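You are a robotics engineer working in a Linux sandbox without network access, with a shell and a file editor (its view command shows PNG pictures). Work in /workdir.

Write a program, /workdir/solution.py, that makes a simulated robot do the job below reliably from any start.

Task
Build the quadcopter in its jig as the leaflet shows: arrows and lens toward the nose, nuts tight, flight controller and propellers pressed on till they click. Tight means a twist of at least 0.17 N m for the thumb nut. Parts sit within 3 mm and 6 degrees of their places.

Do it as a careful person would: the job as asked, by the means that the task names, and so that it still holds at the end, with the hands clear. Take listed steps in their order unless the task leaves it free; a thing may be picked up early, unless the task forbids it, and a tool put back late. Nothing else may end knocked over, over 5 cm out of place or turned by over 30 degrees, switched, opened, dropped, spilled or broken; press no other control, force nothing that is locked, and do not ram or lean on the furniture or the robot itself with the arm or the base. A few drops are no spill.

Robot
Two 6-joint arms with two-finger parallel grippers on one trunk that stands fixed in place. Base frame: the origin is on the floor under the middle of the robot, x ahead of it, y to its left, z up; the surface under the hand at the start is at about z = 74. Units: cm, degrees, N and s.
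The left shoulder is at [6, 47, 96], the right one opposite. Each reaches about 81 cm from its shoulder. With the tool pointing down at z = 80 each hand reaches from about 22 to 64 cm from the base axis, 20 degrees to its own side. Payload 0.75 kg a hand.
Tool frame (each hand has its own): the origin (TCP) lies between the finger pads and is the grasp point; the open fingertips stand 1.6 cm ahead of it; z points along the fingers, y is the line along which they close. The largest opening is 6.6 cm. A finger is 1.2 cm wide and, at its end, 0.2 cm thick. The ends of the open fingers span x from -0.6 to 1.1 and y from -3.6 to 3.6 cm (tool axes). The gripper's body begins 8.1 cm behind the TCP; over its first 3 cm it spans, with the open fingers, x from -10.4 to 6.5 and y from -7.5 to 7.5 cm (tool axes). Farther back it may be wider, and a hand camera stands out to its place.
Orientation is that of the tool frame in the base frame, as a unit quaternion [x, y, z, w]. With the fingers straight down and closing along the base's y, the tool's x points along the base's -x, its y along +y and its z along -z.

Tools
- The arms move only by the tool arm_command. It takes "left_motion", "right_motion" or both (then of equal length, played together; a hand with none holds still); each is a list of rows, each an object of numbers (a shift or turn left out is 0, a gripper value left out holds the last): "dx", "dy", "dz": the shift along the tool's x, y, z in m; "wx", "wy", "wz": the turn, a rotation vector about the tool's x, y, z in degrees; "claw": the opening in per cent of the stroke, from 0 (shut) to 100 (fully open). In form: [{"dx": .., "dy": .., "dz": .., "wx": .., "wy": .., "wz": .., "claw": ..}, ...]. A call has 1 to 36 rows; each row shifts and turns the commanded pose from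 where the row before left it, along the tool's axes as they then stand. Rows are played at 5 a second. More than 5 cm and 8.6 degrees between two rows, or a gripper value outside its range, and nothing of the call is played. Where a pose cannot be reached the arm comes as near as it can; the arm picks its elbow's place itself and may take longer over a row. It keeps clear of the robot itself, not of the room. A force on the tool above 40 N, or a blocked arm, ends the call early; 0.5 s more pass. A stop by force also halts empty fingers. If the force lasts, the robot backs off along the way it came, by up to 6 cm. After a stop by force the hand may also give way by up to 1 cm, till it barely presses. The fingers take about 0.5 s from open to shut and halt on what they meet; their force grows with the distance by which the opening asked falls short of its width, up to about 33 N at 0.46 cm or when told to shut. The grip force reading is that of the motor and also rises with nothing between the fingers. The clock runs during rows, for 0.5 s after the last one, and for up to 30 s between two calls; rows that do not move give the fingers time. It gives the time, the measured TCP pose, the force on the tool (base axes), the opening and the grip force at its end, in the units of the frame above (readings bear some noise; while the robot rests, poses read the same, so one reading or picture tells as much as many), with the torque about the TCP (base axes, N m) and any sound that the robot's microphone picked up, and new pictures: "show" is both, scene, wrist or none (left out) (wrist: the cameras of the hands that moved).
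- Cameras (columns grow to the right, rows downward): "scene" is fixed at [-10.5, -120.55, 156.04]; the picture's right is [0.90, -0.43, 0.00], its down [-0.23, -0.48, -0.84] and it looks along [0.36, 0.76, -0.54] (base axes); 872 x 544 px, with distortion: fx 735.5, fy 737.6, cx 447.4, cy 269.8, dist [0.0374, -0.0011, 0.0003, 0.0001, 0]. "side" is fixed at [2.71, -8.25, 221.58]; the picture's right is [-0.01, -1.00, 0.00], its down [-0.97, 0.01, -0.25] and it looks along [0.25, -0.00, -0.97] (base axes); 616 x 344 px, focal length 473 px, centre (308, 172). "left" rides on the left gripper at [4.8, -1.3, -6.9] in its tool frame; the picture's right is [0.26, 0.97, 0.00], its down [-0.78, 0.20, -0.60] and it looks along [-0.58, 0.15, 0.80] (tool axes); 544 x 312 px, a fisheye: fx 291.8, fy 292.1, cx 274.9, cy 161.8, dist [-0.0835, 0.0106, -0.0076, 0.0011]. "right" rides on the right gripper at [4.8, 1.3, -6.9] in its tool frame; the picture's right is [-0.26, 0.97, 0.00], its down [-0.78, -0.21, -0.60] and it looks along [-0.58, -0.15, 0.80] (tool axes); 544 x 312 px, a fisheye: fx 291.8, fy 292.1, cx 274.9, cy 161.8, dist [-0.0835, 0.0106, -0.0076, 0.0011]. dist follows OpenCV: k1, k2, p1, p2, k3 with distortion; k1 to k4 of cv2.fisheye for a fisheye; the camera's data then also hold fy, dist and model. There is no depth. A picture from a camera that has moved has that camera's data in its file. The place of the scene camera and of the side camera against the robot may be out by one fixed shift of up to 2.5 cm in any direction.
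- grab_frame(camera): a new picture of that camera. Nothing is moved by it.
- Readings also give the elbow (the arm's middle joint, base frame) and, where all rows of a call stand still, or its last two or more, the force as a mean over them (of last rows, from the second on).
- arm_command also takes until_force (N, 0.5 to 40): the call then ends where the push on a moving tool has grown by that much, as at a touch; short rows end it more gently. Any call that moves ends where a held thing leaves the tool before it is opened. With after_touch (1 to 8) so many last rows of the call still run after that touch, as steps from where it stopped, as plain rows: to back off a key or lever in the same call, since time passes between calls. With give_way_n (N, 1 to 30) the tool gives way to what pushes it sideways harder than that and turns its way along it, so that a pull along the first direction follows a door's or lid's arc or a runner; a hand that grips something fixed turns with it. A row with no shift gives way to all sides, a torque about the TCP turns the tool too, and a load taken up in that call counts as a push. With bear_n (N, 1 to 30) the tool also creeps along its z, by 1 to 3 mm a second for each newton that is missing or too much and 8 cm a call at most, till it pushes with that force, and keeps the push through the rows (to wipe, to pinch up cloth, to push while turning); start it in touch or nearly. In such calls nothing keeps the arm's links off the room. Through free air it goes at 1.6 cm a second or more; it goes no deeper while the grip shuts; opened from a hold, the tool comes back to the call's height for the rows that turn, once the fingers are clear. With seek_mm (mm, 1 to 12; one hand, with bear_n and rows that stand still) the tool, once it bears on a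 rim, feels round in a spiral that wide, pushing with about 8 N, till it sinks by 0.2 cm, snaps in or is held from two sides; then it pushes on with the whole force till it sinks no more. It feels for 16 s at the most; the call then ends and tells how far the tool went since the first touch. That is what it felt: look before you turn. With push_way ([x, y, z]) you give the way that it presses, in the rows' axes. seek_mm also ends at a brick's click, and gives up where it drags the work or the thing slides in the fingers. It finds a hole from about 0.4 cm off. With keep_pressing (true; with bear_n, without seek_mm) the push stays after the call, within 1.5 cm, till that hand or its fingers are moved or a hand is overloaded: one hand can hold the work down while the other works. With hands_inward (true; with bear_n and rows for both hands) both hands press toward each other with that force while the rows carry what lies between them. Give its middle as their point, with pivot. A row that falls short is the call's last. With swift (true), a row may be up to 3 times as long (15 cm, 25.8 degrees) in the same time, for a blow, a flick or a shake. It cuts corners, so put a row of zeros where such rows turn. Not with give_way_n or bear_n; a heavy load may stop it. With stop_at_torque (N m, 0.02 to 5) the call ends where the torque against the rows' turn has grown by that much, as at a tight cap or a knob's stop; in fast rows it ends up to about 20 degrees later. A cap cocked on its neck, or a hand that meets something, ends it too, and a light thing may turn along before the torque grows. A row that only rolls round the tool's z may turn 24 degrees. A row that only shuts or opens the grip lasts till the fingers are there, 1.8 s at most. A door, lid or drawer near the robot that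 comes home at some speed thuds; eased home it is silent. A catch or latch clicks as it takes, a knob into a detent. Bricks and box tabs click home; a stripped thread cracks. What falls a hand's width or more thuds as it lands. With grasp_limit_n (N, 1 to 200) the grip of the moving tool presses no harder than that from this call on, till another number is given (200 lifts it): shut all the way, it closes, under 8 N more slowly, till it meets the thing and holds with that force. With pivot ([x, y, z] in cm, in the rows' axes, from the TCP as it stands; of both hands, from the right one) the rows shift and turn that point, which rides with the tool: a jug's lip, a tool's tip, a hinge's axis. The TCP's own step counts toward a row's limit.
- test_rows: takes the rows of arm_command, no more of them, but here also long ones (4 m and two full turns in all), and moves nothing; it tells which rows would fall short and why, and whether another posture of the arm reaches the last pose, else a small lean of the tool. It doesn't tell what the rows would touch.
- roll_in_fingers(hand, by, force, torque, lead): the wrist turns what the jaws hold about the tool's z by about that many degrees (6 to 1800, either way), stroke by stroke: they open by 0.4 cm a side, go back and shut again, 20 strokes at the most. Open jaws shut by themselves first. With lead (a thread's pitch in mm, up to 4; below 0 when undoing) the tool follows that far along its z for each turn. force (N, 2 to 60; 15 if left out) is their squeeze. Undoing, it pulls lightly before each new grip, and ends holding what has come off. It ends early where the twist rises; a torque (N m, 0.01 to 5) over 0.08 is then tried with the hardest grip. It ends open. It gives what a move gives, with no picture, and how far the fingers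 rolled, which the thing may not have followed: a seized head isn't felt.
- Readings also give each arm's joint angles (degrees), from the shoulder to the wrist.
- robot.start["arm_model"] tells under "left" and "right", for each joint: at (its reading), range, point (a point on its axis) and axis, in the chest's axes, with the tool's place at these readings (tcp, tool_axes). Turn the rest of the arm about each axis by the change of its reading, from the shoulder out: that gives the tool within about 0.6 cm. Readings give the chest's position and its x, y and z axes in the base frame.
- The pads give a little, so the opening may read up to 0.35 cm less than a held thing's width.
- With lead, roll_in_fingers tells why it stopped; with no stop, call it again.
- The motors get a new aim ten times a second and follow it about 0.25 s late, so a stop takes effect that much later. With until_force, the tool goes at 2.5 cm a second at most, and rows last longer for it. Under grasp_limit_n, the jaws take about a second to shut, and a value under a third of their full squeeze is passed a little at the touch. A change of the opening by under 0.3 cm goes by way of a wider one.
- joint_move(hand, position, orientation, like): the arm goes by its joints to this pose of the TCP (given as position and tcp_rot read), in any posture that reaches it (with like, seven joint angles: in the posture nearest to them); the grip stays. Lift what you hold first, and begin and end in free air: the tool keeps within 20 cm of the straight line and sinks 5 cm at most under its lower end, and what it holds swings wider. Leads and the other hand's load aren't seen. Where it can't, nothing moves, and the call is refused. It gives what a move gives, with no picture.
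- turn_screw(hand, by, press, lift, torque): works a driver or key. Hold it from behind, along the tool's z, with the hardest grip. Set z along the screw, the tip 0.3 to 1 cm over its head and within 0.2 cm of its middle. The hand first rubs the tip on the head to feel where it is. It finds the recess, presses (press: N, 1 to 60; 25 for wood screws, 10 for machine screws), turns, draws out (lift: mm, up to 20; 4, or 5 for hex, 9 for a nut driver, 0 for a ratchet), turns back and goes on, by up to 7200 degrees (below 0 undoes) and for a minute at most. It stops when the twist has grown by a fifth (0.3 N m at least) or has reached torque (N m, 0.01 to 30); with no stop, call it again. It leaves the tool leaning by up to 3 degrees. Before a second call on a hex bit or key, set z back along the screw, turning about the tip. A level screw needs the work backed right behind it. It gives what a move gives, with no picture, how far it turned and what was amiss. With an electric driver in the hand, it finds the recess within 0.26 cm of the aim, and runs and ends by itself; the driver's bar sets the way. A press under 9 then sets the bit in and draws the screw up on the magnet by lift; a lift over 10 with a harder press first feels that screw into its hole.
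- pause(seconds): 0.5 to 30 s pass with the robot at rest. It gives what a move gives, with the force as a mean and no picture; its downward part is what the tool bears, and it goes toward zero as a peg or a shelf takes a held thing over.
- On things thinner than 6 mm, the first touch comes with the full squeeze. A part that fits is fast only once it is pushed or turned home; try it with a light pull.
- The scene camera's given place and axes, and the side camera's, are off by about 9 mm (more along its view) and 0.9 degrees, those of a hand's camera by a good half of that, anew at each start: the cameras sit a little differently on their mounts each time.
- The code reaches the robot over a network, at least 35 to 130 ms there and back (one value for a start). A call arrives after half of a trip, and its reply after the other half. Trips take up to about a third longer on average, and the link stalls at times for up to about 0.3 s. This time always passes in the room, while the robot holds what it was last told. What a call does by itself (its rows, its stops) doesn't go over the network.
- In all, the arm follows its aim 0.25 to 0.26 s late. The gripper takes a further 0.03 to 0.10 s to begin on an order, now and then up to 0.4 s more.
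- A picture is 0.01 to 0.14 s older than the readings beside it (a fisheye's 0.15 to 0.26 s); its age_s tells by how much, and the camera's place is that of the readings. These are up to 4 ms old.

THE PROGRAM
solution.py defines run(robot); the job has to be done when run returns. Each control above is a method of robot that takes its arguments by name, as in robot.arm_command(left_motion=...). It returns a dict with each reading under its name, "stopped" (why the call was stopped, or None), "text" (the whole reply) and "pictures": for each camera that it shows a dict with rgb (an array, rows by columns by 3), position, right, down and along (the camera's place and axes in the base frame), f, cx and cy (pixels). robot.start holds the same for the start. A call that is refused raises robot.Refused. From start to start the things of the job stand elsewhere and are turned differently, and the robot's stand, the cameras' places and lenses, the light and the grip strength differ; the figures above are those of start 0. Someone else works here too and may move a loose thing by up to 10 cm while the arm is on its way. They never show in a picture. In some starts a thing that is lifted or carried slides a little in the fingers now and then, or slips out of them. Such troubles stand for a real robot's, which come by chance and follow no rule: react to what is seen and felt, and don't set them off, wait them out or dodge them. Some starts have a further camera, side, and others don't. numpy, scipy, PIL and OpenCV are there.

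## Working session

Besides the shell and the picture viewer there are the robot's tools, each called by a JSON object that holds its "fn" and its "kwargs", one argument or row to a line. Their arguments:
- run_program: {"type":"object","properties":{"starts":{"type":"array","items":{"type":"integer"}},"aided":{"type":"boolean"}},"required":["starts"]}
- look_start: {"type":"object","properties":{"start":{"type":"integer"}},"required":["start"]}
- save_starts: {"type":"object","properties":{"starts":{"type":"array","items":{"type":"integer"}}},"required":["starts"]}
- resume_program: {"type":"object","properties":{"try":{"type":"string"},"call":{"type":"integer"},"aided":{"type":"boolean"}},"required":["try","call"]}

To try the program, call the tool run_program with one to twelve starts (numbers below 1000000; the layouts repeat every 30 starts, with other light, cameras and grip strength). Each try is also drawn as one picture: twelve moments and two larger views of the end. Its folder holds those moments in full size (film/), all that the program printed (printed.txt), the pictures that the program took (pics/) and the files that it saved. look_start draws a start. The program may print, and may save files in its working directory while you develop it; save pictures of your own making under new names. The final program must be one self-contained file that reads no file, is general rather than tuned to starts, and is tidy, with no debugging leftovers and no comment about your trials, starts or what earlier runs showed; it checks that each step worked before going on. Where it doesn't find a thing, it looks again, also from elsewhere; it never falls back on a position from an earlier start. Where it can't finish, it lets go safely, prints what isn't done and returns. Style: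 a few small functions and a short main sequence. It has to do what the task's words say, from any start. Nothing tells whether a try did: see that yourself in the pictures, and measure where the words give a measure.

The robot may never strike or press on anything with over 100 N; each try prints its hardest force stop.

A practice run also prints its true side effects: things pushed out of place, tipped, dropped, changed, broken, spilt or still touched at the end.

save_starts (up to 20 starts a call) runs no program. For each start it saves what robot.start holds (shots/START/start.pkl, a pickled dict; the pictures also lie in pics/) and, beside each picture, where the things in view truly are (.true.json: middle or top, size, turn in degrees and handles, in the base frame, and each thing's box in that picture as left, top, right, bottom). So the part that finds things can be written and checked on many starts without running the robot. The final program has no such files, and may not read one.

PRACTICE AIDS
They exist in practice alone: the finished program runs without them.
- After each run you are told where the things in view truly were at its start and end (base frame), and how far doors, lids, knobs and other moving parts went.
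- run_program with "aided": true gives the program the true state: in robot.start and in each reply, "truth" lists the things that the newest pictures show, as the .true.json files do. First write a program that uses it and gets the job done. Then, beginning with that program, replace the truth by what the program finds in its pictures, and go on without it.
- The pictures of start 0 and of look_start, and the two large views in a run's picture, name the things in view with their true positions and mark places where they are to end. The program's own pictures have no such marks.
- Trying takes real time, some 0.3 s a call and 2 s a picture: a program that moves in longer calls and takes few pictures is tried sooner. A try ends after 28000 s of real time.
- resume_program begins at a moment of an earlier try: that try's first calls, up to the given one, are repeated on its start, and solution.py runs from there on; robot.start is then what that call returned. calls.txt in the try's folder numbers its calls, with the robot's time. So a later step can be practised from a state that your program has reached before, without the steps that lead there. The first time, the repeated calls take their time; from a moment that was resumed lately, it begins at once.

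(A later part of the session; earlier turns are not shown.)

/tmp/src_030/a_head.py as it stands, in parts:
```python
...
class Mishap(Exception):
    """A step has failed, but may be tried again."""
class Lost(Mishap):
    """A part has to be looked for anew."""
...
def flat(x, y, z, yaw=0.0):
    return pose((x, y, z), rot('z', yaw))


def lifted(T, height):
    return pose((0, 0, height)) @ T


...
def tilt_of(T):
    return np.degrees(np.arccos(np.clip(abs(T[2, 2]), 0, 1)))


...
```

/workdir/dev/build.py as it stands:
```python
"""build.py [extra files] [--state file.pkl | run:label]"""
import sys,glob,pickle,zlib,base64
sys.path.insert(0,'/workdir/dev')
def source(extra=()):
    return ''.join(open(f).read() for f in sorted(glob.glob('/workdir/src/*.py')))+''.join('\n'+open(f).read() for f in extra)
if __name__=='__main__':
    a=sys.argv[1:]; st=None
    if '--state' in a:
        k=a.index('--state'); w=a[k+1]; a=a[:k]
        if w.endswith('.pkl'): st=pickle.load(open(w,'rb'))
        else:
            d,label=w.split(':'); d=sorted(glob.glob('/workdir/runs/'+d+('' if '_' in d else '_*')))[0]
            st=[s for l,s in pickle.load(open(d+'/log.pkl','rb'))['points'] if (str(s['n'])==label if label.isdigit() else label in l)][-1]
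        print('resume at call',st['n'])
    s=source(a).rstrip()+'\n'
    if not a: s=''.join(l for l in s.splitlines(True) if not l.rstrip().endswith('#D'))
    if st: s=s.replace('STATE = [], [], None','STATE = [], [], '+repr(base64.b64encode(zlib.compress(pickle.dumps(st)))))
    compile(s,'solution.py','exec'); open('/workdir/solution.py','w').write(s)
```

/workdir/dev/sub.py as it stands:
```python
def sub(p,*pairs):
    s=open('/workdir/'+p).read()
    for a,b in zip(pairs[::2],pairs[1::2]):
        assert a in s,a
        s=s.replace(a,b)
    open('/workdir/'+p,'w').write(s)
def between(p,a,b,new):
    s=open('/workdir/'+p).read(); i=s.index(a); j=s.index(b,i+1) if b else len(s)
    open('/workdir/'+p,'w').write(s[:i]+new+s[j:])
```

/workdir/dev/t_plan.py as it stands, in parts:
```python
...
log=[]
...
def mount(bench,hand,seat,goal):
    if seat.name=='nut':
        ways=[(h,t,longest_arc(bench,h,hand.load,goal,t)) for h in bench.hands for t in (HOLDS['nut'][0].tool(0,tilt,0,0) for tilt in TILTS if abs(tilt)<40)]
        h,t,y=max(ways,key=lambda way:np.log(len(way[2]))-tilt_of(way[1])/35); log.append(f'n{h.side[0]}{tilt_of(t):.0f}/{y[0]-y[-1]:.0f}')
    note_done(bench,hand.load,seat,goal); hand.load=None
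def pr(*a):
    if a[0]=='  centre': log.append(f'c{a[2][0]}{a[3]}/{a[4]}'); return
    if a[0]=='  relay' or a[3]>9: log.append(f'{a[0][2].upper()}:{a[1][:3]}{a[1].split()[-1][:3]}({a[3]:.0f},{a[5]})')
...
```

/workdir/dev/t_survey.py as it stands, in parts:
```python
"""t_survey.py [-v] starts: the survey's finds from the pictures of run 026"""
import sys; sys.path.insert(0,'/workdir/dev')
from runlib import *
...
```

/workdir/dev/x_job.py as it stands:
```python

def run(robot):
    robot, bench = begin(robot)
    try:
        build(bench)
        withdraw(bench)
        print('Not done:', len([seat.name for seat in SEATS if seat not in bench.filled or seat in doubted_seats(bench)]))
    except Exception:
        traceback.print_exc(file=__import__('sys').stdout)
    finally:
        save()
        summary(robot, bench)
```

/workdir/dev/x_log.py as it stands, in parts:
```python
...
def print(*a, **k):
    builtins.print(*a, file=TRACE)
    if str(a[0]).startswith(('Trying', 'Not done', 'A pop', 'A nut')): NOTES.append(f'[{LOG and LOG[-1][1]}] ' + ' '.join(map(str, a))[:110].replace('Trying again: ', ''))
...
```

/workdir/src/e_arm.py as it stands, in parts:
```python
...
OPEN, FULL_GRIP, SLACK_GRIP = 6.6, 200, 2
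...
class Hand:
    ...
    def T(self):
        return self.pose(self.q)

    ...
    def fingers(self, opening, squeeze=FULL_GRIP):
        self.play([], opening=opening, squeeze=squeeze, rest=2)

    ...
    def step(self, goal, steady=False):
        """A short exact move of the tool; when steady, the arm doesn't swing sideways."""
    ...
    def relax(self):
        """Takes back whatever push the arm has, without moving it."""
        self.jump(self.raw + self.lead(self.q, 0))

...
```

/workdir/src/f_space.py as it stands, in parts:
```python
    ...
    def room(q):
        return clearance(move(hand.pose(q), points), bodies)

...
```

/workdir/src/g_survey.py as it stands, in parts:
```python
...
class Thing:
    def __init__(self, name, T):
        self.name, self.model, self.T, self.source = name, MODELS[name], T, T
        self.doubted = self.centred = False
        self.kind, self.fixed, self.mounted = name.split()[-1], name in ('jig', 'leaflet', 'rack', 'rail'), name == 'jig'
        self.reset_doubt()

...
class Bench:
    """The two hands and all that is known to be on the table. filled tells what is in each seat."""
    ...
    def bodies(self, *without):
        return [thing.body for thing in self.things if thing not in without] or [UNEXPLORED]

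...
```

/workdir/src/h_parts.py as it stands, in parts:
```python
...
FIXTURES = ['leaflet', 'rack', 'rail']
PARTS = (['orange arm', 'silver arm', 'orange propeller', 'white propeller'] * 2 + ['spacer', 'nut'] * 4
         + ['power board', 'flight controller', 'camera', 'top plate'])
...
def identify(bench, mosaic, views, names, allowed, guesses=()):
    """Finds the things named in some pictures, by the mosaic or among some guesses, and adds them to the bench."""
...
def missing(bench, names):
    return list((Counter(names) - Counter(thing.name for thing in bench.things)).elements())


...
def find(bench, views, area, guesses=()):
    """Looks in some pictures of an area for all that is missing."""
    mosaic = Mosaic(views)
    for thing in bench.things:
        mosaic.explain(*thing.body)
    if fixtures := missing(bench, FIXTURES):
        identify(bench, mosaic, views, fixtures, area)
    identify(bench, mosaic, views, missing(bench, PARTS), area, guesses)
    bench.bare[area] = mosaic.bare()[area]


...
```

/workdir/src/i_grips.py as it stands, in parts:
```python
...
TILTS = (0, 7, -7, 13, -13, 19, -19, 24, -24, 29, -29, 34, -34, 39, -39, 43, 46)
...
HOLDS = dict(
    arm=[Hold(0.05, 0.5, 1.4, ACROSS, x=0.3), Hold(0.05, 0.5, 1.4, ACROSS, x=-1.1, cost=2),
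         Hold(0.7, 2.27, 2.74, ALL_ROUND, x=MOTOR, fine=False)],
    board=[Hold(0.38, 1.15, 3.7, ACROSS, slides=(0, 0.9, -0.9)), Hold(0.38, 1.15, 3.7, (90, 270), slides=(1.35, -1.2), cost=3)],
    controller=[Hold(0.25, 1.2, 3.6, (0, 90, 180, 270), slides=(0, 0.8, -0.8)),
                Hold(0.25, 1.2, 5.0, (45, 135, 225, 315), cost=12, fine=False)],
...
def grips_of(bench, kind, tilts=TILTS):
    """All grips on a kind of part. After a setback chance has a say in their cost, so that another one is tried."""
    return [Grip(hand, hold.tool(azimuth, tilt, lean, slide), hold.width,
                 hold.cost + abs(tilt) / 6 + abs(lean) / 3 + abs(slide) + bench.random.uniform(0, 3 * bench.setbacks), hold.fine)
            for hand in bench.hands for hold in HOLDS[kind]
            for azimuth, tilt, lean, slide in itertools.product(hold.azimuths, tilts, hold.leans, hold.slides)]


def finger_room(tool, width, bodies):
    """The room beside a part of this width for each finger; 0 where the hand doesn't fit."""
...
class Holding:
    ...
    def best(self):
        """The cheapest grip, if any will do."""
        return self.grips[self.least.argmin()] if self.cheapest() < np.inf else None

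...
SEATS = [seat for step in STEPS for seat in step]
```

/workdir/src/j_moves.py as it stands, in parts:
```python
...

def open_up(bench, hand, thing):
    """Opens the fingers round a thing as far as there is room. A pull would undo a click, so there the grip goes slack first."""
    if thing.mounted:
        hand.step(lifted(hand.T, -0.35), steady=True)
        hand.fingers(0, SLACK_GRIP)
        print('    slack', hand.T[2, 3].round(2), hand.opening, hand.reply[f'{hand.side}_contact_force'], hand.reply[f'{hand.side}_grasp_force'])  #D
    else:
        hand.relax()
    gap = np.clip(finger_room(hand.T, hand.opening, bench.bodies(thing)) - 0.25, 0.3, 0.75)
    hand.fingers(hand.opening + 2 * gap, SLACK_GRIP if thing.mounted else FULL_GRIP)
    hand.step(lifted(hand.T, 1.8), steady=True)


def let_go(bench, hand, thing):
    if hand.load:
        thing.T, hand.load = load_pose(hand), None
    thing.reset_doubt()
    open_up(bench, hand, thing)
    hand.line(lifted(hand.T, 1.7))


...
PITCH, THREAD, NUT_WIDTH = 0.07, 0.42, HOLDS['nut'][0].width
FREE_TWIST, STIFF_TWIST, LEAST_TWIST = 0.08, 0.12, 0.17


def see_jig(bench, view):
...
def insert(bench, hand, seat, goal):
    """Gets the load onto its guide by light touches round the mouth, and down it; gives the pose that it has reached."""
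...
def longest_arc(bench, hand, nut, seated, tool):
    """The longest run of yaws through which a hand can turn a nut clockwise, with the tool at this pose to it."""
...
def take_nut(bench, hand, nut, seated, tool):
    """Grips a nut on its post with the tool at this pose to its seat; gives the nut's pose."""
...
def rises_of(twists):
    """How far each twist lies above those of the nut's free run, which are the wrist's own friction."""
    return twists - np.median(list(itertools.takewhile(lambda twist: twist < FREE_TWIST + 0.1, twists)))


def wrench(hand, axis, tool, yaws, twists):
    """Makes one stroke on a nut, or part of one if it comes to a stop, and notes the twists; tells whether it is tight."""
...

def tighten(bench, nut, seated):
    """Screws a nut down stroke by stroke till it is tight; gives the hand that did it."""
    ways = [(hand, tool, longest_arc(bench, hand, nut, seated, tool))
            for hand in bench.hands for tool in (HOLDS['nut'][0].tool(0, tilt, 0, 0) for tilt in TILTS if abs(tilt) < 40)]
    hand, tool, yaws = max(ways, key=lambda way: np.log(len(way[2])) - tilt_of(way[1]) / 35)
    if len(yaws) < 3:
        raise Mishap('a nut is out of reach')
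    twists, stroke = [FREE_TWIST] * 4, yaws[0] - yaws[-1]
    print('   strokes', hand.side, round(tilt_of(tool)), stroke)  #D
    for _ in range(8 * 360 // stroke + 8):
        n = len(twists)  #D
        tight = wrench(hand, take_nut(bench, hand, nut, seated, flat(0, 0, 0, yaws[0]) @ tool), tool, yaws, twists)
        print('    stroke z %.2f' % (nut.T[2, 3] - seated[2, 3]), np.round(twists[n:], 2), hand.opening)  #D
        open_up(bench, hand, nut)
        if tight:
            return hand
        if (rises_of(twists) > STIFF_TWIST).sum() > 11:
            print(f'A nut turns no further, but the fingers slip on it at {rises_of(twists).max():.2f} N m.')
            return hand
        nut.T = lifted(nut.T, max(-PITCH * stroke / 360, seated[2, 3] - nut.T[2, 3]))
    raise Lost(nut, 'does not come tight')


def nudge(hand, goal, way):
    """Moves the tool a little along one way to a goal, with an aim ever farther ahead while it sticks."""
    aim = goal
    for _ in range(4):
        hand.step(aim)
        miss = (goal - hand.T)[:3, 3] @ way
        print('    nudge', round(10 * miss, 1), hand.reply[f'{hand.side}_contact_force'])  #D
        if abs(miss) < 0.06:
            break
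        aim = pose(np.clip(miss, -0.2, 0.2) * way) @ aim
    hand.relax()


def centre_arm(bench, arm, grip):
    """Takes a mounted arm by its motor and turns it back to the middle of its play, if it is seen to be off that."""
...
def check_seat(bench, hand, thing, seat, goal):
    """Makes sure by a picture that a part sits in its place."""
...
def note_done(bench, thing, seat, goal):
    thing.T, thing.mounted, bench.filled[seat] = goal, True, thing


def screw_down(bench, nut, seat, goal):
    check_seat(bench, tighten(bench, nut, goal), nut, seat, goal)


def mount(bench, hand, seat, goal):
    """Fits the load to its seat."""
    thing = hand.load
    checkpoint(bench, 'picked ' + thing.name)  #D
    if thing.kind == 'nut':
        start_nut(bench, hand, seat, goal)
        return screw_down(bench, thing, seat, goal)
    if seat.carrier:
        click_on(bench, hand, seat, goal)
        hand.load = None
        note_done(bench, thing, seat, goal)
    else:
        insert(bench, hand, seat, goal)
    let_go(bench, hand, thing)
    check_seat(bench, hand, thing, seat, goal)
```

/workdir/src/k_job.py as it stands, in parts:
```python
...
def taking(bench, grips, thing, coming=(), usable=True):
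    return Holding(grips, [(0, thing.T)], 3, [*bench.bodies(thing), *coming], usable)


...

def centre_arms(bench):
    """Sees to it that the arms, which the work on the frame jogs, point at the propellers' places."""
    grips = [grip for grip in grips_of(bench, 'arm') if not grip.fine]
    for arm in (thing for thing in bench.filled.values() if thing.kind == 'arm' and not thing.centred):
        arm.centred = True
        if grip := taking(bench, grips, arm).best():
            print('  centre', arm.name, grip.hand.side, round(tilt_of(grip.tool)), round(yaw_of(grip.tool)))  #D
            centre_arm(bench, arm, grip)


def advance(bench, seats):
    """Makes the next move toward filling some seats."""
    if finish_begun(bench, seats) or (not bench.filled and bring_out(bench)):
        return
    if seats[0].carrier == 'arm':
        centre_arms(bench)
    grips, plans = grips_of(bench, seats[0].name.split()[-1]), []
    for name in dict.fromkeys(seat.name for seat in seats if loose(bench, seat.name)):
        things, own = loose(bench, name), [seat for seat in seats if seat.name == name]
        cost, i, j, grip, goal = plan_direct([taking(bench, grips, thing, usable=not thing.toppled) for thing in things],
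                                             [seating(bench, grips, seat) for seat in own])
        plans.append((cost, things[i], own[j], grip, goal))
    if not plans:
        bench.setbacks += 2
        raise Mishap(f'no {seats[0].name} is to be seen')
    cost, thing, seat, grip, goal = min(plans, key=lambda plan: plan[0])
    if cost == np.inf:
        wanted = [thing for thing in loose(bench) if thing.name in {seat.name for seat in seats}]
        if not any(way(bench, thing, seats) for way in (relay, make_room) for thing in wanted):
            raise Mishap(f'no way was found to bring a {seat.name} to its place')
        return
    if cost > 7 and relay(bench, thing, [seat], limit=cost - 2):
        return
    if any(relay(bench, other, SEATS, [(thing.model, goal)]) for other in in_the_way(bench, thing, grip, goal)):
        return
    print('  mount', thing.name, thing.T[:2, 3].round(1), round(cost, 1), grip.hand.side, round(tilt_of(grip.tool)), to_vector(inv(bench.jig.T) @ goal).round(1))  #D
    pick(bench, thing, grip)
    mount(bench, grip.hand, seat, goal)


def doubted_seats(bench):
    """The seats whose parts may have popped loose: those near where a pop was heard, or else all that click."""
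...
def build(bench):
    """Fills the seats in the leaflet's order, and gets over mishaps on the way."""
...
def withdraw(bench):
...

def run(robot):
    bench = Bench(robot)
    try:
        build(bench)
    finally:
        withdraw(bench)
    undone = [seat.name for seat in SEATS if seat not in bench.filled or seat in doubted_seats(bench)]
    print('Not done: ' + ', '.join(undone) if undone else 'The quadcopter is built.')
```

```bash
cd /workdir; for f in runs/0[2-3]*/trace.txt; do head -1 $f | grep -o -E "\('(rail|rack)', [0-9.]+|missing \[.*" | tr '\n' ' '; echo; done | awk '{$1=$1};1' | tr -d "('," | sort | awk '{printf "%s | ", $0}' | cut -c1-2500; echo; cat src/d_map.py | sed -n 1,145p
```

```text
 | rack 0.37 missing [rail] | rack 0.51 rail 0.11 missing [] | rack 0.51 rail 0.41 missing [] | rack 0.52 rail 0.41 missing [] | rack 0.54 rail 0.23 missing [] | rack 0.54 rail 0.36 missing [] | rack 0.55 rail 0.32 missing [] | rack 0.56 rail 0.52 missing [] | rack 0.58 rail 0.56 missing [] | rack 0.59 rail 0.46 missing [] | rack 0.62 missing [rail] | rack 0.62 rail 0.36 missing [] | rack 0.62 rail 0.57 missing [] | rack 0.63 rail 0.13 missing [] | rack 0.63 rail 0.59 missing [] | rack 0.64 rail 0.62 missing [] | rack 0.65 rail 0.48 missing [] | rack 0.65 rail 0.55 missing [] | rack 0.65 rail 0.56 missing [] | rack 0.67 rail 0.38 missing [] | rack 0.67 rail 0.5 missing [] | rack 0.68 rail 0.4 missing [] | rack 0.68 rail 0.58 missing [] | rack 0.68 rail 0.67 missing [] | rack 0.69 rail 0.39 missing [] | rack 0.7 rail 0.42 missing [] | rack 0.7 rail 0.49 missing [] | rack 0.7 rail 0.5 missing [] | rack 0.7 rail 0.65 missing [] | rack 0.7 rail 0.66 missing [] | rack 0.74 rail 0.27 missing [] | rack 0.74 rail 0.55 missing [] | rack 0.74 rail 0.7 missing [] | rack 0.75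 rail 0.53 missing [] | rack 0.76 rail 0.43 missing [] | rack 0.78 rail 0.48 missing [] | rack 0.78 rail 0.74 missing [] | rack 0.8 rail 0.62 missing [] | rack 0.83 rail 0.54 missing [] | rack 0.83 rail 0.6 missing [] | rack 0.85 rail 0.39 missing [] | rack 0.86 rail 0.65 missing [] | rack 0.87 rail 0.32 missing [] | rail 0.52 rack 0.5 missing [] | rail 0.55 rack 0.39 missing [] | 


# ---------------------------------------------------------------- finding things on the table

CLASSES = dict(table=('table',), dark=('carbon', 'black', 'navy'), board=('board',), white=('white',),
               grey=('silver', 'disc', 'steel'), red=('red',), orange=('orange', 'anodised'), brass=('brass', 'yellow'),
               blue=('blue', 'seat'), pcb=('pcb',))
CLASS_OF = {paint: i for i, paints in enumerate(CLASSES.values()) for paint in paints}
BARE = CLASS_OF['table']
CELL, CORNER, CELLS = 0.2, np.array([14.0, -76.0]), (390, 750)
LAYERS = np.array([0.3, 1.1, 2.0, 3.0])


def cells_of(points):
    index = np.rint((points[..., :2] - CORNER) / CELL).astype(int)
    return np.clip(index[..., 0], 0, CELLS[0] - 1), np.clip(index[..., 1], 0, CELLS[1] - 1)


@lru_cache
def cell_centres():
    return np.moveaxis(np.indices(CELLS), 0, -1) * CELL + CORNER


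def on_table(places, height=0.0):
    return np.insert(places, 2, TABLE + height, -1)


@lru_cache
def class_table():
    """How well each colour, in 64 steps a channel, fits each class in shade, light or glare."""
    seen = tone(np.moveaxis(np.indices((64, 64, 64)), 0, -1).astype(np.float32) * 4 + 2)
    misfit = np.full((64, 64, 64, len(CLASSES)), np.inf, np.float32)
    for paint, c in CLASS_OF.items():
        *colour, shine = COLOURS[paint]
        for light, glare in [*zip((0.45, 0.6, 0.72, 0.85, 1, 1.12), [0] * 6), *zip([1] * 4, (100, 200, 350, 500))]:
            expected = tone(np.minimum(light * np.float32(colour) + glare * shine, 255).astype(np.float32))
            rare = 0.012 * (1 - light) ** 2 + 2e-5 * glare * (shine > 0)
            misfit[..., c] = np.minimum(misfit[..., c], ((seen - expected) ** 2 * (0.5, 1, 1)).sum(-1) + rare)
    return np.exp((misfit.min(-1, keepdims=True) - misfit) / 0.004)


def classes_of(rgb):
    return class_table()[tuple(np.moveaxis(np.minimum(rgb, 255).astype(int) // 4, -1, 0))]


def from_above(model, T, grid):
    """Height and solid of a model's top over the points of a grid; the solid is -1 beside it."""
    height, which = np.full(len(grid), -np.inf), np.full(len(grid), -1)
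    for s, solid in enumerate(model.solids):
        corners = move(T, solid.points)[:, :2]
        ids = np.flatnonzero(((grid >= corners.min(0)) & (grid <= corners.max(0))).all(1))
        planes = solid.planes @ inv(T)
        rise = np.where(abs(planes[:, 2]) < 1e-6, 1e-6, planes[:, 2])
        z = -(grid[ids] @ planes[:, :2].T + planes[:, 3]) / rise
        top = np.where(rise > 0, z, np.inf).min(1)
        hit = (top >= np.where(rise < 0, z, -np.inf).max(1)) & (top > height[ids])
        height[ids[hit]], which[ids[hit]] = top[hit], s
    return height, which


def plan_of(model, T):
    """The height of a model's top above the table, and its solid, in each cell."""
    height, which = from_above(model, T, cell_centres().reshape(-1, 2))
    return np.maximum(height - TABLE, 0).reshape(CELLS), which.reshape(CELLS)


def pattern(model, rest):
    """What a resting model looks like from above: for each colour class its points and layers."""
    corners = move(rest, model.ends.reshape(-1, 3))[:, :2]
    step = max(0.2, np.sqrt(np.ptp(corners, axis=0).prod()) / 30)
    axes = [np.arange(low - 2 - 2 * step, high + 2 + 2 * step, step) for low, high in zip(corners.min(0), corners.max(0))]
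    grid = np.stack(np.meshgrid(*axes, indexing='ij'), -1)
    height, which = (a.reshape(grid.shape[:2]) for a in from_above(model, rest, grid.reshape(-1, 2)))
    classes = np.array([CLASS_OF[solid.paint] for solid in model.solids] + [-1])[which]
    layer = abs(np.maximum(height, 0)[..., None] - LAYERS).argmin(-1)
    low = (which >= 0) & (height < 3.5)
    away = cv2.distanceTransform((~low).astype(np.uint8), cv2.DIST_L2, 3) * step
    areas = {int(c): (classes == c) & low for c in np.unique(classes[low])}
    areas = {c: area for c, area in areas.items() if area.sum() * step ** 2 > 0.7}
    areas[BARE] = (which < 0) & (away > 0.6) & (away < 0.9 + step)
    return {c: (grid[area][::area.sum() // 70 + 1], layer[area][::area.sum() // 70 + 1]) for c, area in areas.items()}


def sight(view, points):
    """The pixels of some points, and how much this picture tells about each."""
    distance, pixels = norm(points - view.T[:3, 3], axis=-1), view.pixels(points)
    steep = (view.T[2, 3] - points[..., 2]) / distance
    return pixels, steep ** 4 * (30 / np.maximum(distance, 20)) ** 2 * (view.sees(pixels) & (steep > 0.4))


class Mosaic:
    """The share of pictures that show each colour class at each cell and at a few heights."""

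    def __init__(self, views):
        self.shares = np.zeros((len(LAYERS), *CELLS, len(CLASSES)), np.float32)
        self.ground, total = np.zeros(CELLS), np.zeros((len(LAYERS), *CELLS, 1), np.float32)
        for view in views:
            classes = classes_of(view.rgb)
            coarse = sight(view, on_table(cell_centres()[::10, ::10]))[1] > 0
            shown = cv2.resize(cv2.dilate(coarse.astype(np.uint8), np.ones((5, 5))), CELLS[::-1], interpolation=cv2.INTER_NEAREST)
            for (k, z), cells in itertools.product(enumerate(LAYERS), np.array_split(np.argwhere(shown), 6)):
                pixels, weight = sight(view, on_table(cells * CELL + CORNER, z))
                (i, j), (u, v), weight = cells[weight > 0].T, np.rint(pixels[weight > 0]).astype(int).T, weight[weight > 0, None]
                self.shares[k, i, j] += classes[v, u] * weight
                total[k, i, j] += weight
        self.shares /= total + 1e-6

    def explain(self, model, T):
        """Counts what a known thing shows of itself as bare ground."""
        height, which = plan_of(model, T)
        own = classes_of(np.array([solid.colour[:3] for solid in model.solids]))[which[which >= 0]]
        shares = self.shares[:, which >= 0]
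        bare = np.maximum(shares[..., BARE], 0.8 * (shares * own).max(-1))
        self.shares[:, which >= 0] = shares * (1 - 0.7 * own ** 0.5)
        self.shares[:, which >= 0, BARE] = bare
        self.ground = np.maximum(self.ground, height)

    def bare(self):
        """The cells where there is nothing but the table and known things."""
        cells = (self.shares[0, ..., BARE] > 0.5) | (self.ground > 0)
        return cv2.morphologyEx(cells.astype(np.uint8), cv2.MORPH_CLOSE, np.ones((13, 13))) > 0

    def search(self, model, rest, yaws, allowed, count, step=1):
        """The best places for a model, as (score, pose)."""
        def match(places, turn, stride):
            shares = [self.shares[layer[::stride], *cells_of(places[:, None] + (points[::stride] - anchor) @ turn.T), c]
                      for c, (points, layer) in areas.items()]
            return np.exp(np.mean([np.log(0.85 * share + 0.15).mean(1) + 0.3 * np.log(share.mean(1) + 0.02) for share in shares], axis=0))

        areas = pattern(model, rest)
        key = min((c for c in areas if c != BARE), key=lambda c: (self.shares[1, ..., c] * allowed).sum())
        anchor = areas[key][0][norm(areas[key][0] - areas[key][0].mean(0), axis=1).argmin()]
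        near = self.shares[..., key].max(0) * allowed > 0.25
        near[np.arange(CELLS[0]) % step > 0] = near[:, np.arange(CELLS[1]) % step > 0] = False
        found, best, cells = [], [], cell_centres()[near]
        for yaw in yaws:
            turn = rot('z', yaw)[:2, :2]
            places = cells[np.argsort(-match(cells, turn, 7))[:4000 // len(yaws) + 100]]
            found += [(score, place, yaw) for score, place in zip(match(places, turn, 1), places) if score > 0.2]
        apart = max(1.6, 0.3 * (model.high - model.low).max())
        found.sort(key=lambda item: -item[0])
        while found and len(best) < count:
            score, place, yaw = found[0]
            best.append((float(score), flat(*place - rot('z', yaw)[:2, :2] @ anchor, TABLE, yaw) @ rest))
            found = [item for item in found if abs(item[1] - place).max() > apart or abs(wrapped(item[2] - yaw)) > 120]
        return best
```

```bash
cd /workdir; for f in runs/0[2-3]*/trace.txt; do head -1 $f | grep -q -E "missing \['rail|rail', 0.1[0-9]," && echo $f; done; python3 - <<'E'
import sys; sys.path.insert(0,'/workdir/dev')
from sub import *
sub('src/h_parts.py','''    if fixtures := missing(bench, FIXTURES):
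        identify(bench, mosaic, views, fixtures, area)
    identify(bench, mosaic, views, missing(bench, PARTS), area, guesses)
''','''    for names in (FIXTURES, PARTS, FIXTURES):
        if missing(bench, names):
            identify(bench, mosaic, views, missing(bench, names), area, guesses)
''','''    """Looks in some pictures of an area for all that is missing."""''','''    """Looks in some pictures of an area for all that is missing. A fixture may only show once the parts on it are known."""''')
E
cat dev/t_survey.py
```

```text
runs/029_start71/trace.txt
runs/030_start93/trace.txt
runs/033_start131/trace.txt
runs/034_start131/trace.txt
"""t_survey.py [-v] starts: the survey's finds from the pictures of run 026"""
import sys; sys.path.insert(0,'/workdir/dev')
from runlib import *
import builtins
V='-v' in sys.argv
def print(*a,**k):
    if V or not str(a[0]).startswith('   '): builtins.print(*a,**k)
import lib; lib.print=lambda *a,**k: None if 'found' in str(a[0]) else builtins.print(*a,**k)
def load(s):
    r=Run(s if '_' in s else '026_start'+s); b=r.bench(0); n=r.points[0][1]['n']; vs=[r.view(i,b) for i,e in enumerate(r.meta) if e[1]<=n]; b.things=[b.jig]; b.setbacks=int('-t' in sys.argv)
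    return r,b,vs
def check(b,s):
    tt=true_things(s); out=[]
    for t in b.things[1:]:
        c=t.middle; m=[(norm(c-p),p,y) for n,p,y in tt if n==t.name]
        if t.fixed: out.append(f'{t.name} {(inv(b.jig.T)@t.T)[:3,3].round(1)} {tilt_of(t.T):.1f}'); continue
        d,p,y=min(m,key=lambda a:a[0]) if m else (0,c,yaw_of(t.T)-90)
        e=wrapped(yaw_of(t.T)-y-(0 if 'arm' in t.name else 90),dict(spacer=1e-3,nut=1e-3,plate=90,propeller=180).get(t.kind,360))
        if d>1.2 or abs(e)>3 or t.merit[0]<.2 or V: print(' ',t.name,np.round(t.merit,2),c.round(1),'err',(c-p).round(2),round(e,1),'tilt',to_vector(inv(flat(0,0,0,yaw_of(t.T)))@t.T)[3:5].round(1))
    print('  fixed',*out,'missing',missing(b,FIXTURES+PARTS))
if __name__=='__main__':
  for s in [a for a in sys.argv[1:] if a[0]!='-']:
    r,b,vs=load(s); t=time.time()
    places = cell_centres()
    beyond = np.minimum(*(norm(places - shoulder[:2], axis=2) for shoulder in SHOULDERS.values())) - 75
    beyond = np.max([beyond, 25 - places[..., 0], abs(places[..., 1]) - 64], axis=0)
    find(b,vs,beyond<6); print(s,len(vs),'views',round(time.time()-t),'s'); check(b,r.start)
```

```bash
cd /workdir; timeout 400 python3 dev/t_survey.py 029_start71 030_start93 033_start131 034_start131 2>&1 | cut -c1-200
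```

```text
029_start71 48 views 24 s
  fixed leaflet [23.7 -4.5  0. ] 0.0 rack [  3.6 -27.6   0. ] 0.0 rail [-5.4 22.8  0. ] 0.0 missing []
030_start93 47 views 23 s
  fixed leaflet [20.   7.5  0. ] 0.0 rack [  3.5 -27.5   0. ] 0.0 rail [-6.5 22.8  0. ] 0.0 missing []
033_start131 47 views 25 s
  fixed rack [  3.3 -27.7   0. ] 0.0 leaflet [23.7 -4.4  0. ] 0.0 rail [-5.3 22.9  0. ] 0.0 missing []
034_start131 46 views 25 s
  fixed rack [  3.4 -27.5   0. ] 0.0 leaflet [23.8 -4.4  0. ] 0.0 rail [-5.7 22.8  0. ] 0.0 missing []
```

```bash
cd /workdir; python3 - <<'E'
import sys; sys.path.insert(0,'/workdir/dev')
from sub import *
sub('src/g_survey.py','''        self.doubted = self.centred = False
''','''        self.doubted, self.centred, self.tight, self.twists = False, False, False, {}
''')
between('src/j_moves.py','def open_up(','def let_go(','''def open_up(bench, hand, thing):
    """Opens the fingers round a thing as far as there is room. A pull would undo a click, so there the grip goes slack first."""
    clicked = thing.mounted and thing.kind != 'nut'
    if clicked:
        hand.step(lifted(hand.T, -0.35), steady=True)
        hand.fingers(0, SLACK_GRIP)
    else:
        hand.relax()
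    gap = np.clip(finger_room(hand.T, hand.opening, bench.bodies(thing)) - 0.25, 0.3, 0.75)
    hand.fingers(hand.opening + 2 * gap, SLACK_GRIP if clicked else FULL_GRIP)
    hand.step(lifted(hand.T, 1.8), steady=True)


''')
between('src/j_moves.py','def tighten(','def nudge(','''def screw(bench, nut, seated, turns):
    """Screws a nut down stroke by stroke, by so many turns or till it is tight; gives the hand that did it."""
    ways = [(hand, tool, longest_arc(bench, hand, nut, seated, tool))
            for hand in bench.hands for tool in (HOLDS['nut'][0].tool(0, tilt, 0, 0) for tilt in TILTS if abs(tilt) < 40)]
    hand, tool, yaws = max(ways, key=lambda way: np.log(len(way[2])) - tilt_of(way[1]) / 35)
    if len(yaws) < 3:
        raise Mishap('a nut is out of reach')
    twists, stroke = nut.twists.setdefault(hand, [FREE_TWIST] * 4), yaws[0] - yaws[-1]
    print('   strokes', hand.side, round(tilt_of(tool)), stroke)  #D
    for _ in range(int(turns * 360 / stroke)):
        n = len(twists)  #D
        nut.tight = wrench(hand, take_nut(bench, hand, nut, seated, flat(0, 0, 0, yaws[0]) @ tool), tool, yaws, twists)
        print('    stroke z %.2f' % (nut.T[2, 3] - seated[2, 3]), np.round(twists[n:], 2), hand.opening)  #D
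        open_up(bench, hand, nut)
        if not nut.tight and (rises_of(twists) > STIFF_TWIST).sum() > 11:
            print(f'A nut turns no further, but the fingers slip on it at {rises_of(twists).max():.2f} N m.')
            nut.tight = True
        if nut.tight:
            break
        nut.T = lifted(nut.T, max(-PITCH * stroke / 360, seated[2, 3] - nut.T[2, 3]))
    return hand


''')
sub('src/j_moves.py','''def screw_down(bench, nut, seat, goal):
    check_seat(bench, tighten(bench, nut, goal), nut, seat, goal)
''','''def screw_down(bench, nut, seat, turns=FREE_TURNS):
    goal = bench.jig.T @ seat.T
    check_seat(bench, screw(bench, nut, goal, turns), nut, seat, goal)
''','return screw_down(bench, thing, seat, goal)','return screw_down(bench, thing, seat)',
'''FREE_TWIST, STIFF_TWIST, LEAST_TWIST = 0.08, 0.12, 0.17
''','''FREE_TWIST, STIFF_TWIST, LEAST_TWIST = 0.08, 0.12, 0.17
FREE_TURNS, MOST_TURNS = 4.6, 11
''')
sub('src/k_job.py','screw_down(bench, thing, seat, goal)','screw_down(bench, thing, seat)','        centre_arms(bench)\n','        secure_frame(bench)\n')
between('src/k_job.py','def centre_arms(','def advance(','''def secure_frame(bench):
    """Points the arms, which the work on the frame has jogged, at the propellers' places, and then tightens the nuts."""
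    grips = [grip for grip in grips_of(bench, 'arm') if not grip.fine]
    for seat, thing in list(bench.filled.items()):
        if thing.kind == 'arm' and not thing.centred:
            thing.centred = True
            if grip := taking(bench, grips, thing).best():
                print('  centre', thing.name, grip.hand.side, round(tilt_of(grip.tool)), seat.T[:2, 3])  #D
                centre_arm(bench, thing, grip)
        elif thing.kind == 'nut' and not thing.tight:
            screw_down(bench, thing, seat, MOST_TURNS)
            if not thing.tight:
                raise Lost(thing, 'does not come tight')


''')
between('src/k_job.py','def run(robot):',None,'''def unfinished(bench):
    """The names of the parts that are not in their seats and fast."""
    doubted = doubted_seats(bench)
    return [seat.name for seat in SEATS
            if seat not in bench.filled or seat in doubted or (seat.name == 'nut' and not bench.filled[seat].tight)]


def run(robot):
    bench = Bench(robot)
    try:
        build(bench)
    finally:
        withdraw(bench)
    names = unfinished(bench)
    print('Not done: ' + ', '.join(names) if names else 'The quadcopter is built.')
''')
sub('dev/x_job.py',"len([seat.name for seat in SEATS if seat not in bench.filled or seat in doubted_seats(bench)])","unfinished(bench)")
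E
python3 dev/build.py && python3 dev/lint.py; cat dev/t_plan.py
```

```text
undefined []
unused ['run']
attrs never read []
attrs never set []
import sys; sys.path.insert(0,'/workdir/dev')
from runlib import *
import lib
log=[]
def pick(bench,thing,grip): grip.hand.load=thing
def set_down(bench,hand,spot): hand.load.T=spot; hand.load=None
def mount(bench,hand,seat,goal):
    if seat.name=='nut':
        ways=[(h,t,longest_arc(bench,h,hand.load,goal,t)) for h in bench.hands for t in (HOLDS['nut'][0].tool(0,tilt,0,0) for tilt in TILTS if abs(tilt)<40)]
        h,t,y=max(ways,key=lambda way:np.log(len(way[2]))-tilt_of(way[1])/35); log.append(f'n{h.side[0]}{tilt_of(t):.0f}/{y[0]-y[-1]:.0f}')
    note_done(bench,hand.load,seat,goal); hand.load=None
def pr(*a):
    if a[0]=='  centre': log.append(f'c{a[2][0]}{a[3]}/{a[4]}'); return
    if a[0]=='  relay' or a[3]>9: log.append(f'{a[0][2].upper()}:{a[1][:3]}{a[1].split()[-1][:3]}({a[3]:.0f},{a[5]})')
vars(lib).update(pick=pick,set_down=set_down,mount=mount,print=pr,checkpoint=lambda *a:0,centre_arm=lambda *a:0)
J=pickle.load(open('/workdir/dev/jigs.pkl','rb')); base=pickle.load(open('/tmp/found0.pkl','rb'))
def layout(s):
    b=Bench(Logged(Fake(s))); restore(b,base); j=np.array([46.1 if J[s][0]<48.3 else 50.5,J[s][1]]); b.jig.T=flat(*j,TABLE); b.filled={}
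    b.things=[b.jig,Thing('rail',flat(*j+(-6.5,22.8),TABLE)),Thing('rack',flat(*j+(3.5,-27.5),TABLE))]; rng=np.random.default_rng(s)
    for h in b.hands: h.errors=h.errors.copy(); h.errors[:6]=rng.normal(0,1,6)*(1.2,.7,.7,3,1.2,3)
    for n,p,y in true_things(s):
        if n not in MODELS: continue
        t=Thing(n,np.eye(4)); R=rot('z',y+(0 if 'arm' in n else 90))@(rot('y',-6.75) if 'arm' in n and p[2]<76 else np.eye(3)); t.T=pose(p-R@t.middle,R); b.things.append(t)
    b.bare=(abs(cell_centres()-(47,0))<(22,64)).all(-1)
    for T in [T for c,T in free_spots(b,Thing('nut',np.eye(4)),b.bodies())[::7] if c<1.5 and T[2,3]<74.1][::-1]:
        if len(loose(b,'nut'))<4 and rng.random()<.08 and min(norm(T[:2,3]-x[:2]) for x in SHOULDERS.values())<62 and all(norm(T[:2,3]-o.T[:2,3])>5 for o in loose(b)): b.things.append(Thing('nut',T))
    return b
def shuffled(s):
    b=layout(s%30); rng=np.random.default_rng(s); pool={}
    for k in range(30):
        for n,p,y in true_things(k): pool.setdefault(n.split()[-1],[]).append(p[:2]-(0,J[k][1]))
    pool['nut']=pool['spacer']; todo=[t.name for t in loose(b) if t.kind not in('arm','nut')]+['nut']*4
    b.things=[t for t in b.things if t.fixed or t.kind=='arm']
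    for n in sorted(todo,key=lambda n:'prop' not in n):
        while 1:
            P=pool[n.split()[-1]]; p=P[rng.integers(len(P))]+(0,b.jig.T[1,3])+rng.uniform(-2,2,2); t=Thing(n,flat(*p,TABLE,rng.uniform(0,360)))
            pts=move(t.T,surface(t.model,.5)); pts[:,2]=np.clip(pts[:,2],74.3,74.45)
            if min(norm(p-x[:2]) for x in SHOULDERS.values())<(71 if t.kind!='board' else 60) and pts[:,0].min()>24.5 and abs(p[1])<61 and not covered(t.model,t.T,b.bodies()) and clearance(pts,b.bodies(),3,0)>1.2 and all(norm(o.middle-t.middle)>4.5 for o in loose(b)): break
        b.things.append(t)
    return b
if __name__=='__main__':
  for s in map(int,sys.argv[1:]):
    b=layout(s) if s<30 else shuffled(s); t0=time.time(); log.clear()
    try:
        if 1:
            while seats := open_seats(b):
                advance(b, seats)
                if len(log)>60: raise Mishap('loop')
    except Mishap as e: log.append(f'FAIL {e}')
    print(s,b.jig.T[:2,3].round(1),*[l for l in log if l[0] not in 'nc'],round(time.time()-t0)); sys.stdout.flush()
```

```bash
cd /workdir; python3 - <<'E'
import sys; sys.path.insert(0,'/workdir/dev')
from sub import *
between('dev/t_plan.py','def mount(','def pr(','''def mount(bench,hand,seat,goal):
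    note_done(bench,hand.load,seat,goal); hand.load=None
def screw_down(bench,nut,seat,turns):
    goal=bench.jig.T@seat.T
    ways=[(h,t,longest_arc(bench,h,nut,goal,t)) for h in bench.hands for t in (HOLDS['nut'][0].tool(0,tilt,0,0) for tilt in TILTS if abs(tilt)<40)]
    h,t,y=max(ways,key=lambda way:np.log(len(way[2]))-tilt_of(way[1])/35); log.append(f'N{h.side[0]}{tilt_of(t):.0f}/{y[0]-y[-1]:.0f}'); nut.tight=True
''')
sub('dev/t_plan.py','vars(lib).update(pick=pick,','vars(lib).update(screw_down=screw_down,pick=pick,')
E
python3 dev/build.py dev/x_log.py dev/x_job.py; (timeout 570 python3 dev/t_plan.py $(seq 0 2 29) > /tmp/p1.txt 2>&1 &); timeout 570 python3 dev/t_plan.py $(seq 1 2 29) > /tmp/p2.txt 2>&1; sleep 5; cat /tmp/p1.txt /tmp/p2.txt | sed -E 's/[RM]:[a-z]+\([0-9]+,[0-9]+\) //g' | sort -n | cut -c1-150
```

```text
0 [46.1 -7.8] Nr0/270 Nr0/270 Nr0/270 Nr7/120 52
1 [50.5 12.2] Nl0/270 Nl0/270 Nl13/135 Nl0/270 46
2 [50.5 12.8] Nl0/270 Nl0/270 Nl0/270 Nl7/120 49
3 [46.1  2. ] Nl0/270 Nr7/120 Nl13/135 Nr19/90 25
4 [46.1  7.2] FAIL no nut is to be seen 67
5 [46.1  7.2] Nl0/270 Nl0/270 Nl0/270 Nl13/135 66
6 [46.1  2. ] Nl0/270 Nr7/120 Nl13/135 Nr19/90 25
7 [46.1  6.8] Nl0/270 Nl0/270 Nl0/270 Nl13/120 28
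8 [46.1  7.2] Nl0/270 Nl0/270 Nl0/270 Nl13/135 28
9 [50.5  7. ] Nl0/270 Nl7/120 Nl13/135 Nl24/90 26
10 [ 46.1 -12.8] Nr0/270 Nr0/270 Nr0/270 Nr0/270 21
11 [46.1 -3. ] Nr0/270 Nr7/120 Nr19/90 Nr7/135 22
12 [46.1  2. ] Nl0/270 Nr7/120 Nl13/135 Nr19/90 44
13 [50.5 -8.4] Nr0/270 Nr7/135 Nr7/165 Nr19/90 30
14 [46.1 -8.2] Nr0/270 Nr0/270 Nr0/270 Nr7/135 17
15 [46.1 14.8] Nl0/270 Nl0/270 Nl0/270 Nl0/270 48
16 [46.1  2. ] Nl0/270 Nr7/120 Nl13/135 Nr19/90 23
17 [46.1  6.8] Nl0/270 Nl0/270 Nl0/270 Nl13/120 21
18 [46.1 -3. ] Nr0/270 Nr13/135 Nr7/135 Nl24/90 23
19 [46.1  2. ] Nl0/270 Nr7/120 Nl13/135 Nr19/90 37
20 [46.1  0.2] Nl0/270 Nr0/270 Nl19/120 Nr13/90 26
21 [46.1  7. ] Nl0/270 Nl0/270 Nl0/270 Nl13/135 26
22 [50.5  1.8] Nl7/120 Nr24/120 Nl24/90 Nr34/90 25
23 [46.1  2.8] Nl13/135 Nl0/270 Nl24/90 Nl7/135 28
24 [46.1 -3. ] Nr0/270 Nr7/120 Nr19/90 Nr7/135 38
25 [46.1 -2.6] Nr0/270 Nl13/135 Nr13/135 Nl24/90 41
26 [46.1 11.8] Nl0/270 Nl0/270 Nl0/270 Nl0/270 59
27 [50.5 -3. ] Nr7/165 Nr19/90 Nr19/90 Nr29/75 20
29 [46.1 -2.8] Nr0/270 Nr7/135 Nr13/135 Nl24/90 28
```

```bash
cd /workdir; python3 dev/build.py dev/x_log.py dev/x_job.py; rm -rf /tmp/src_035; cp -r src /tmp/src_035
```

```text
(no output)
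```

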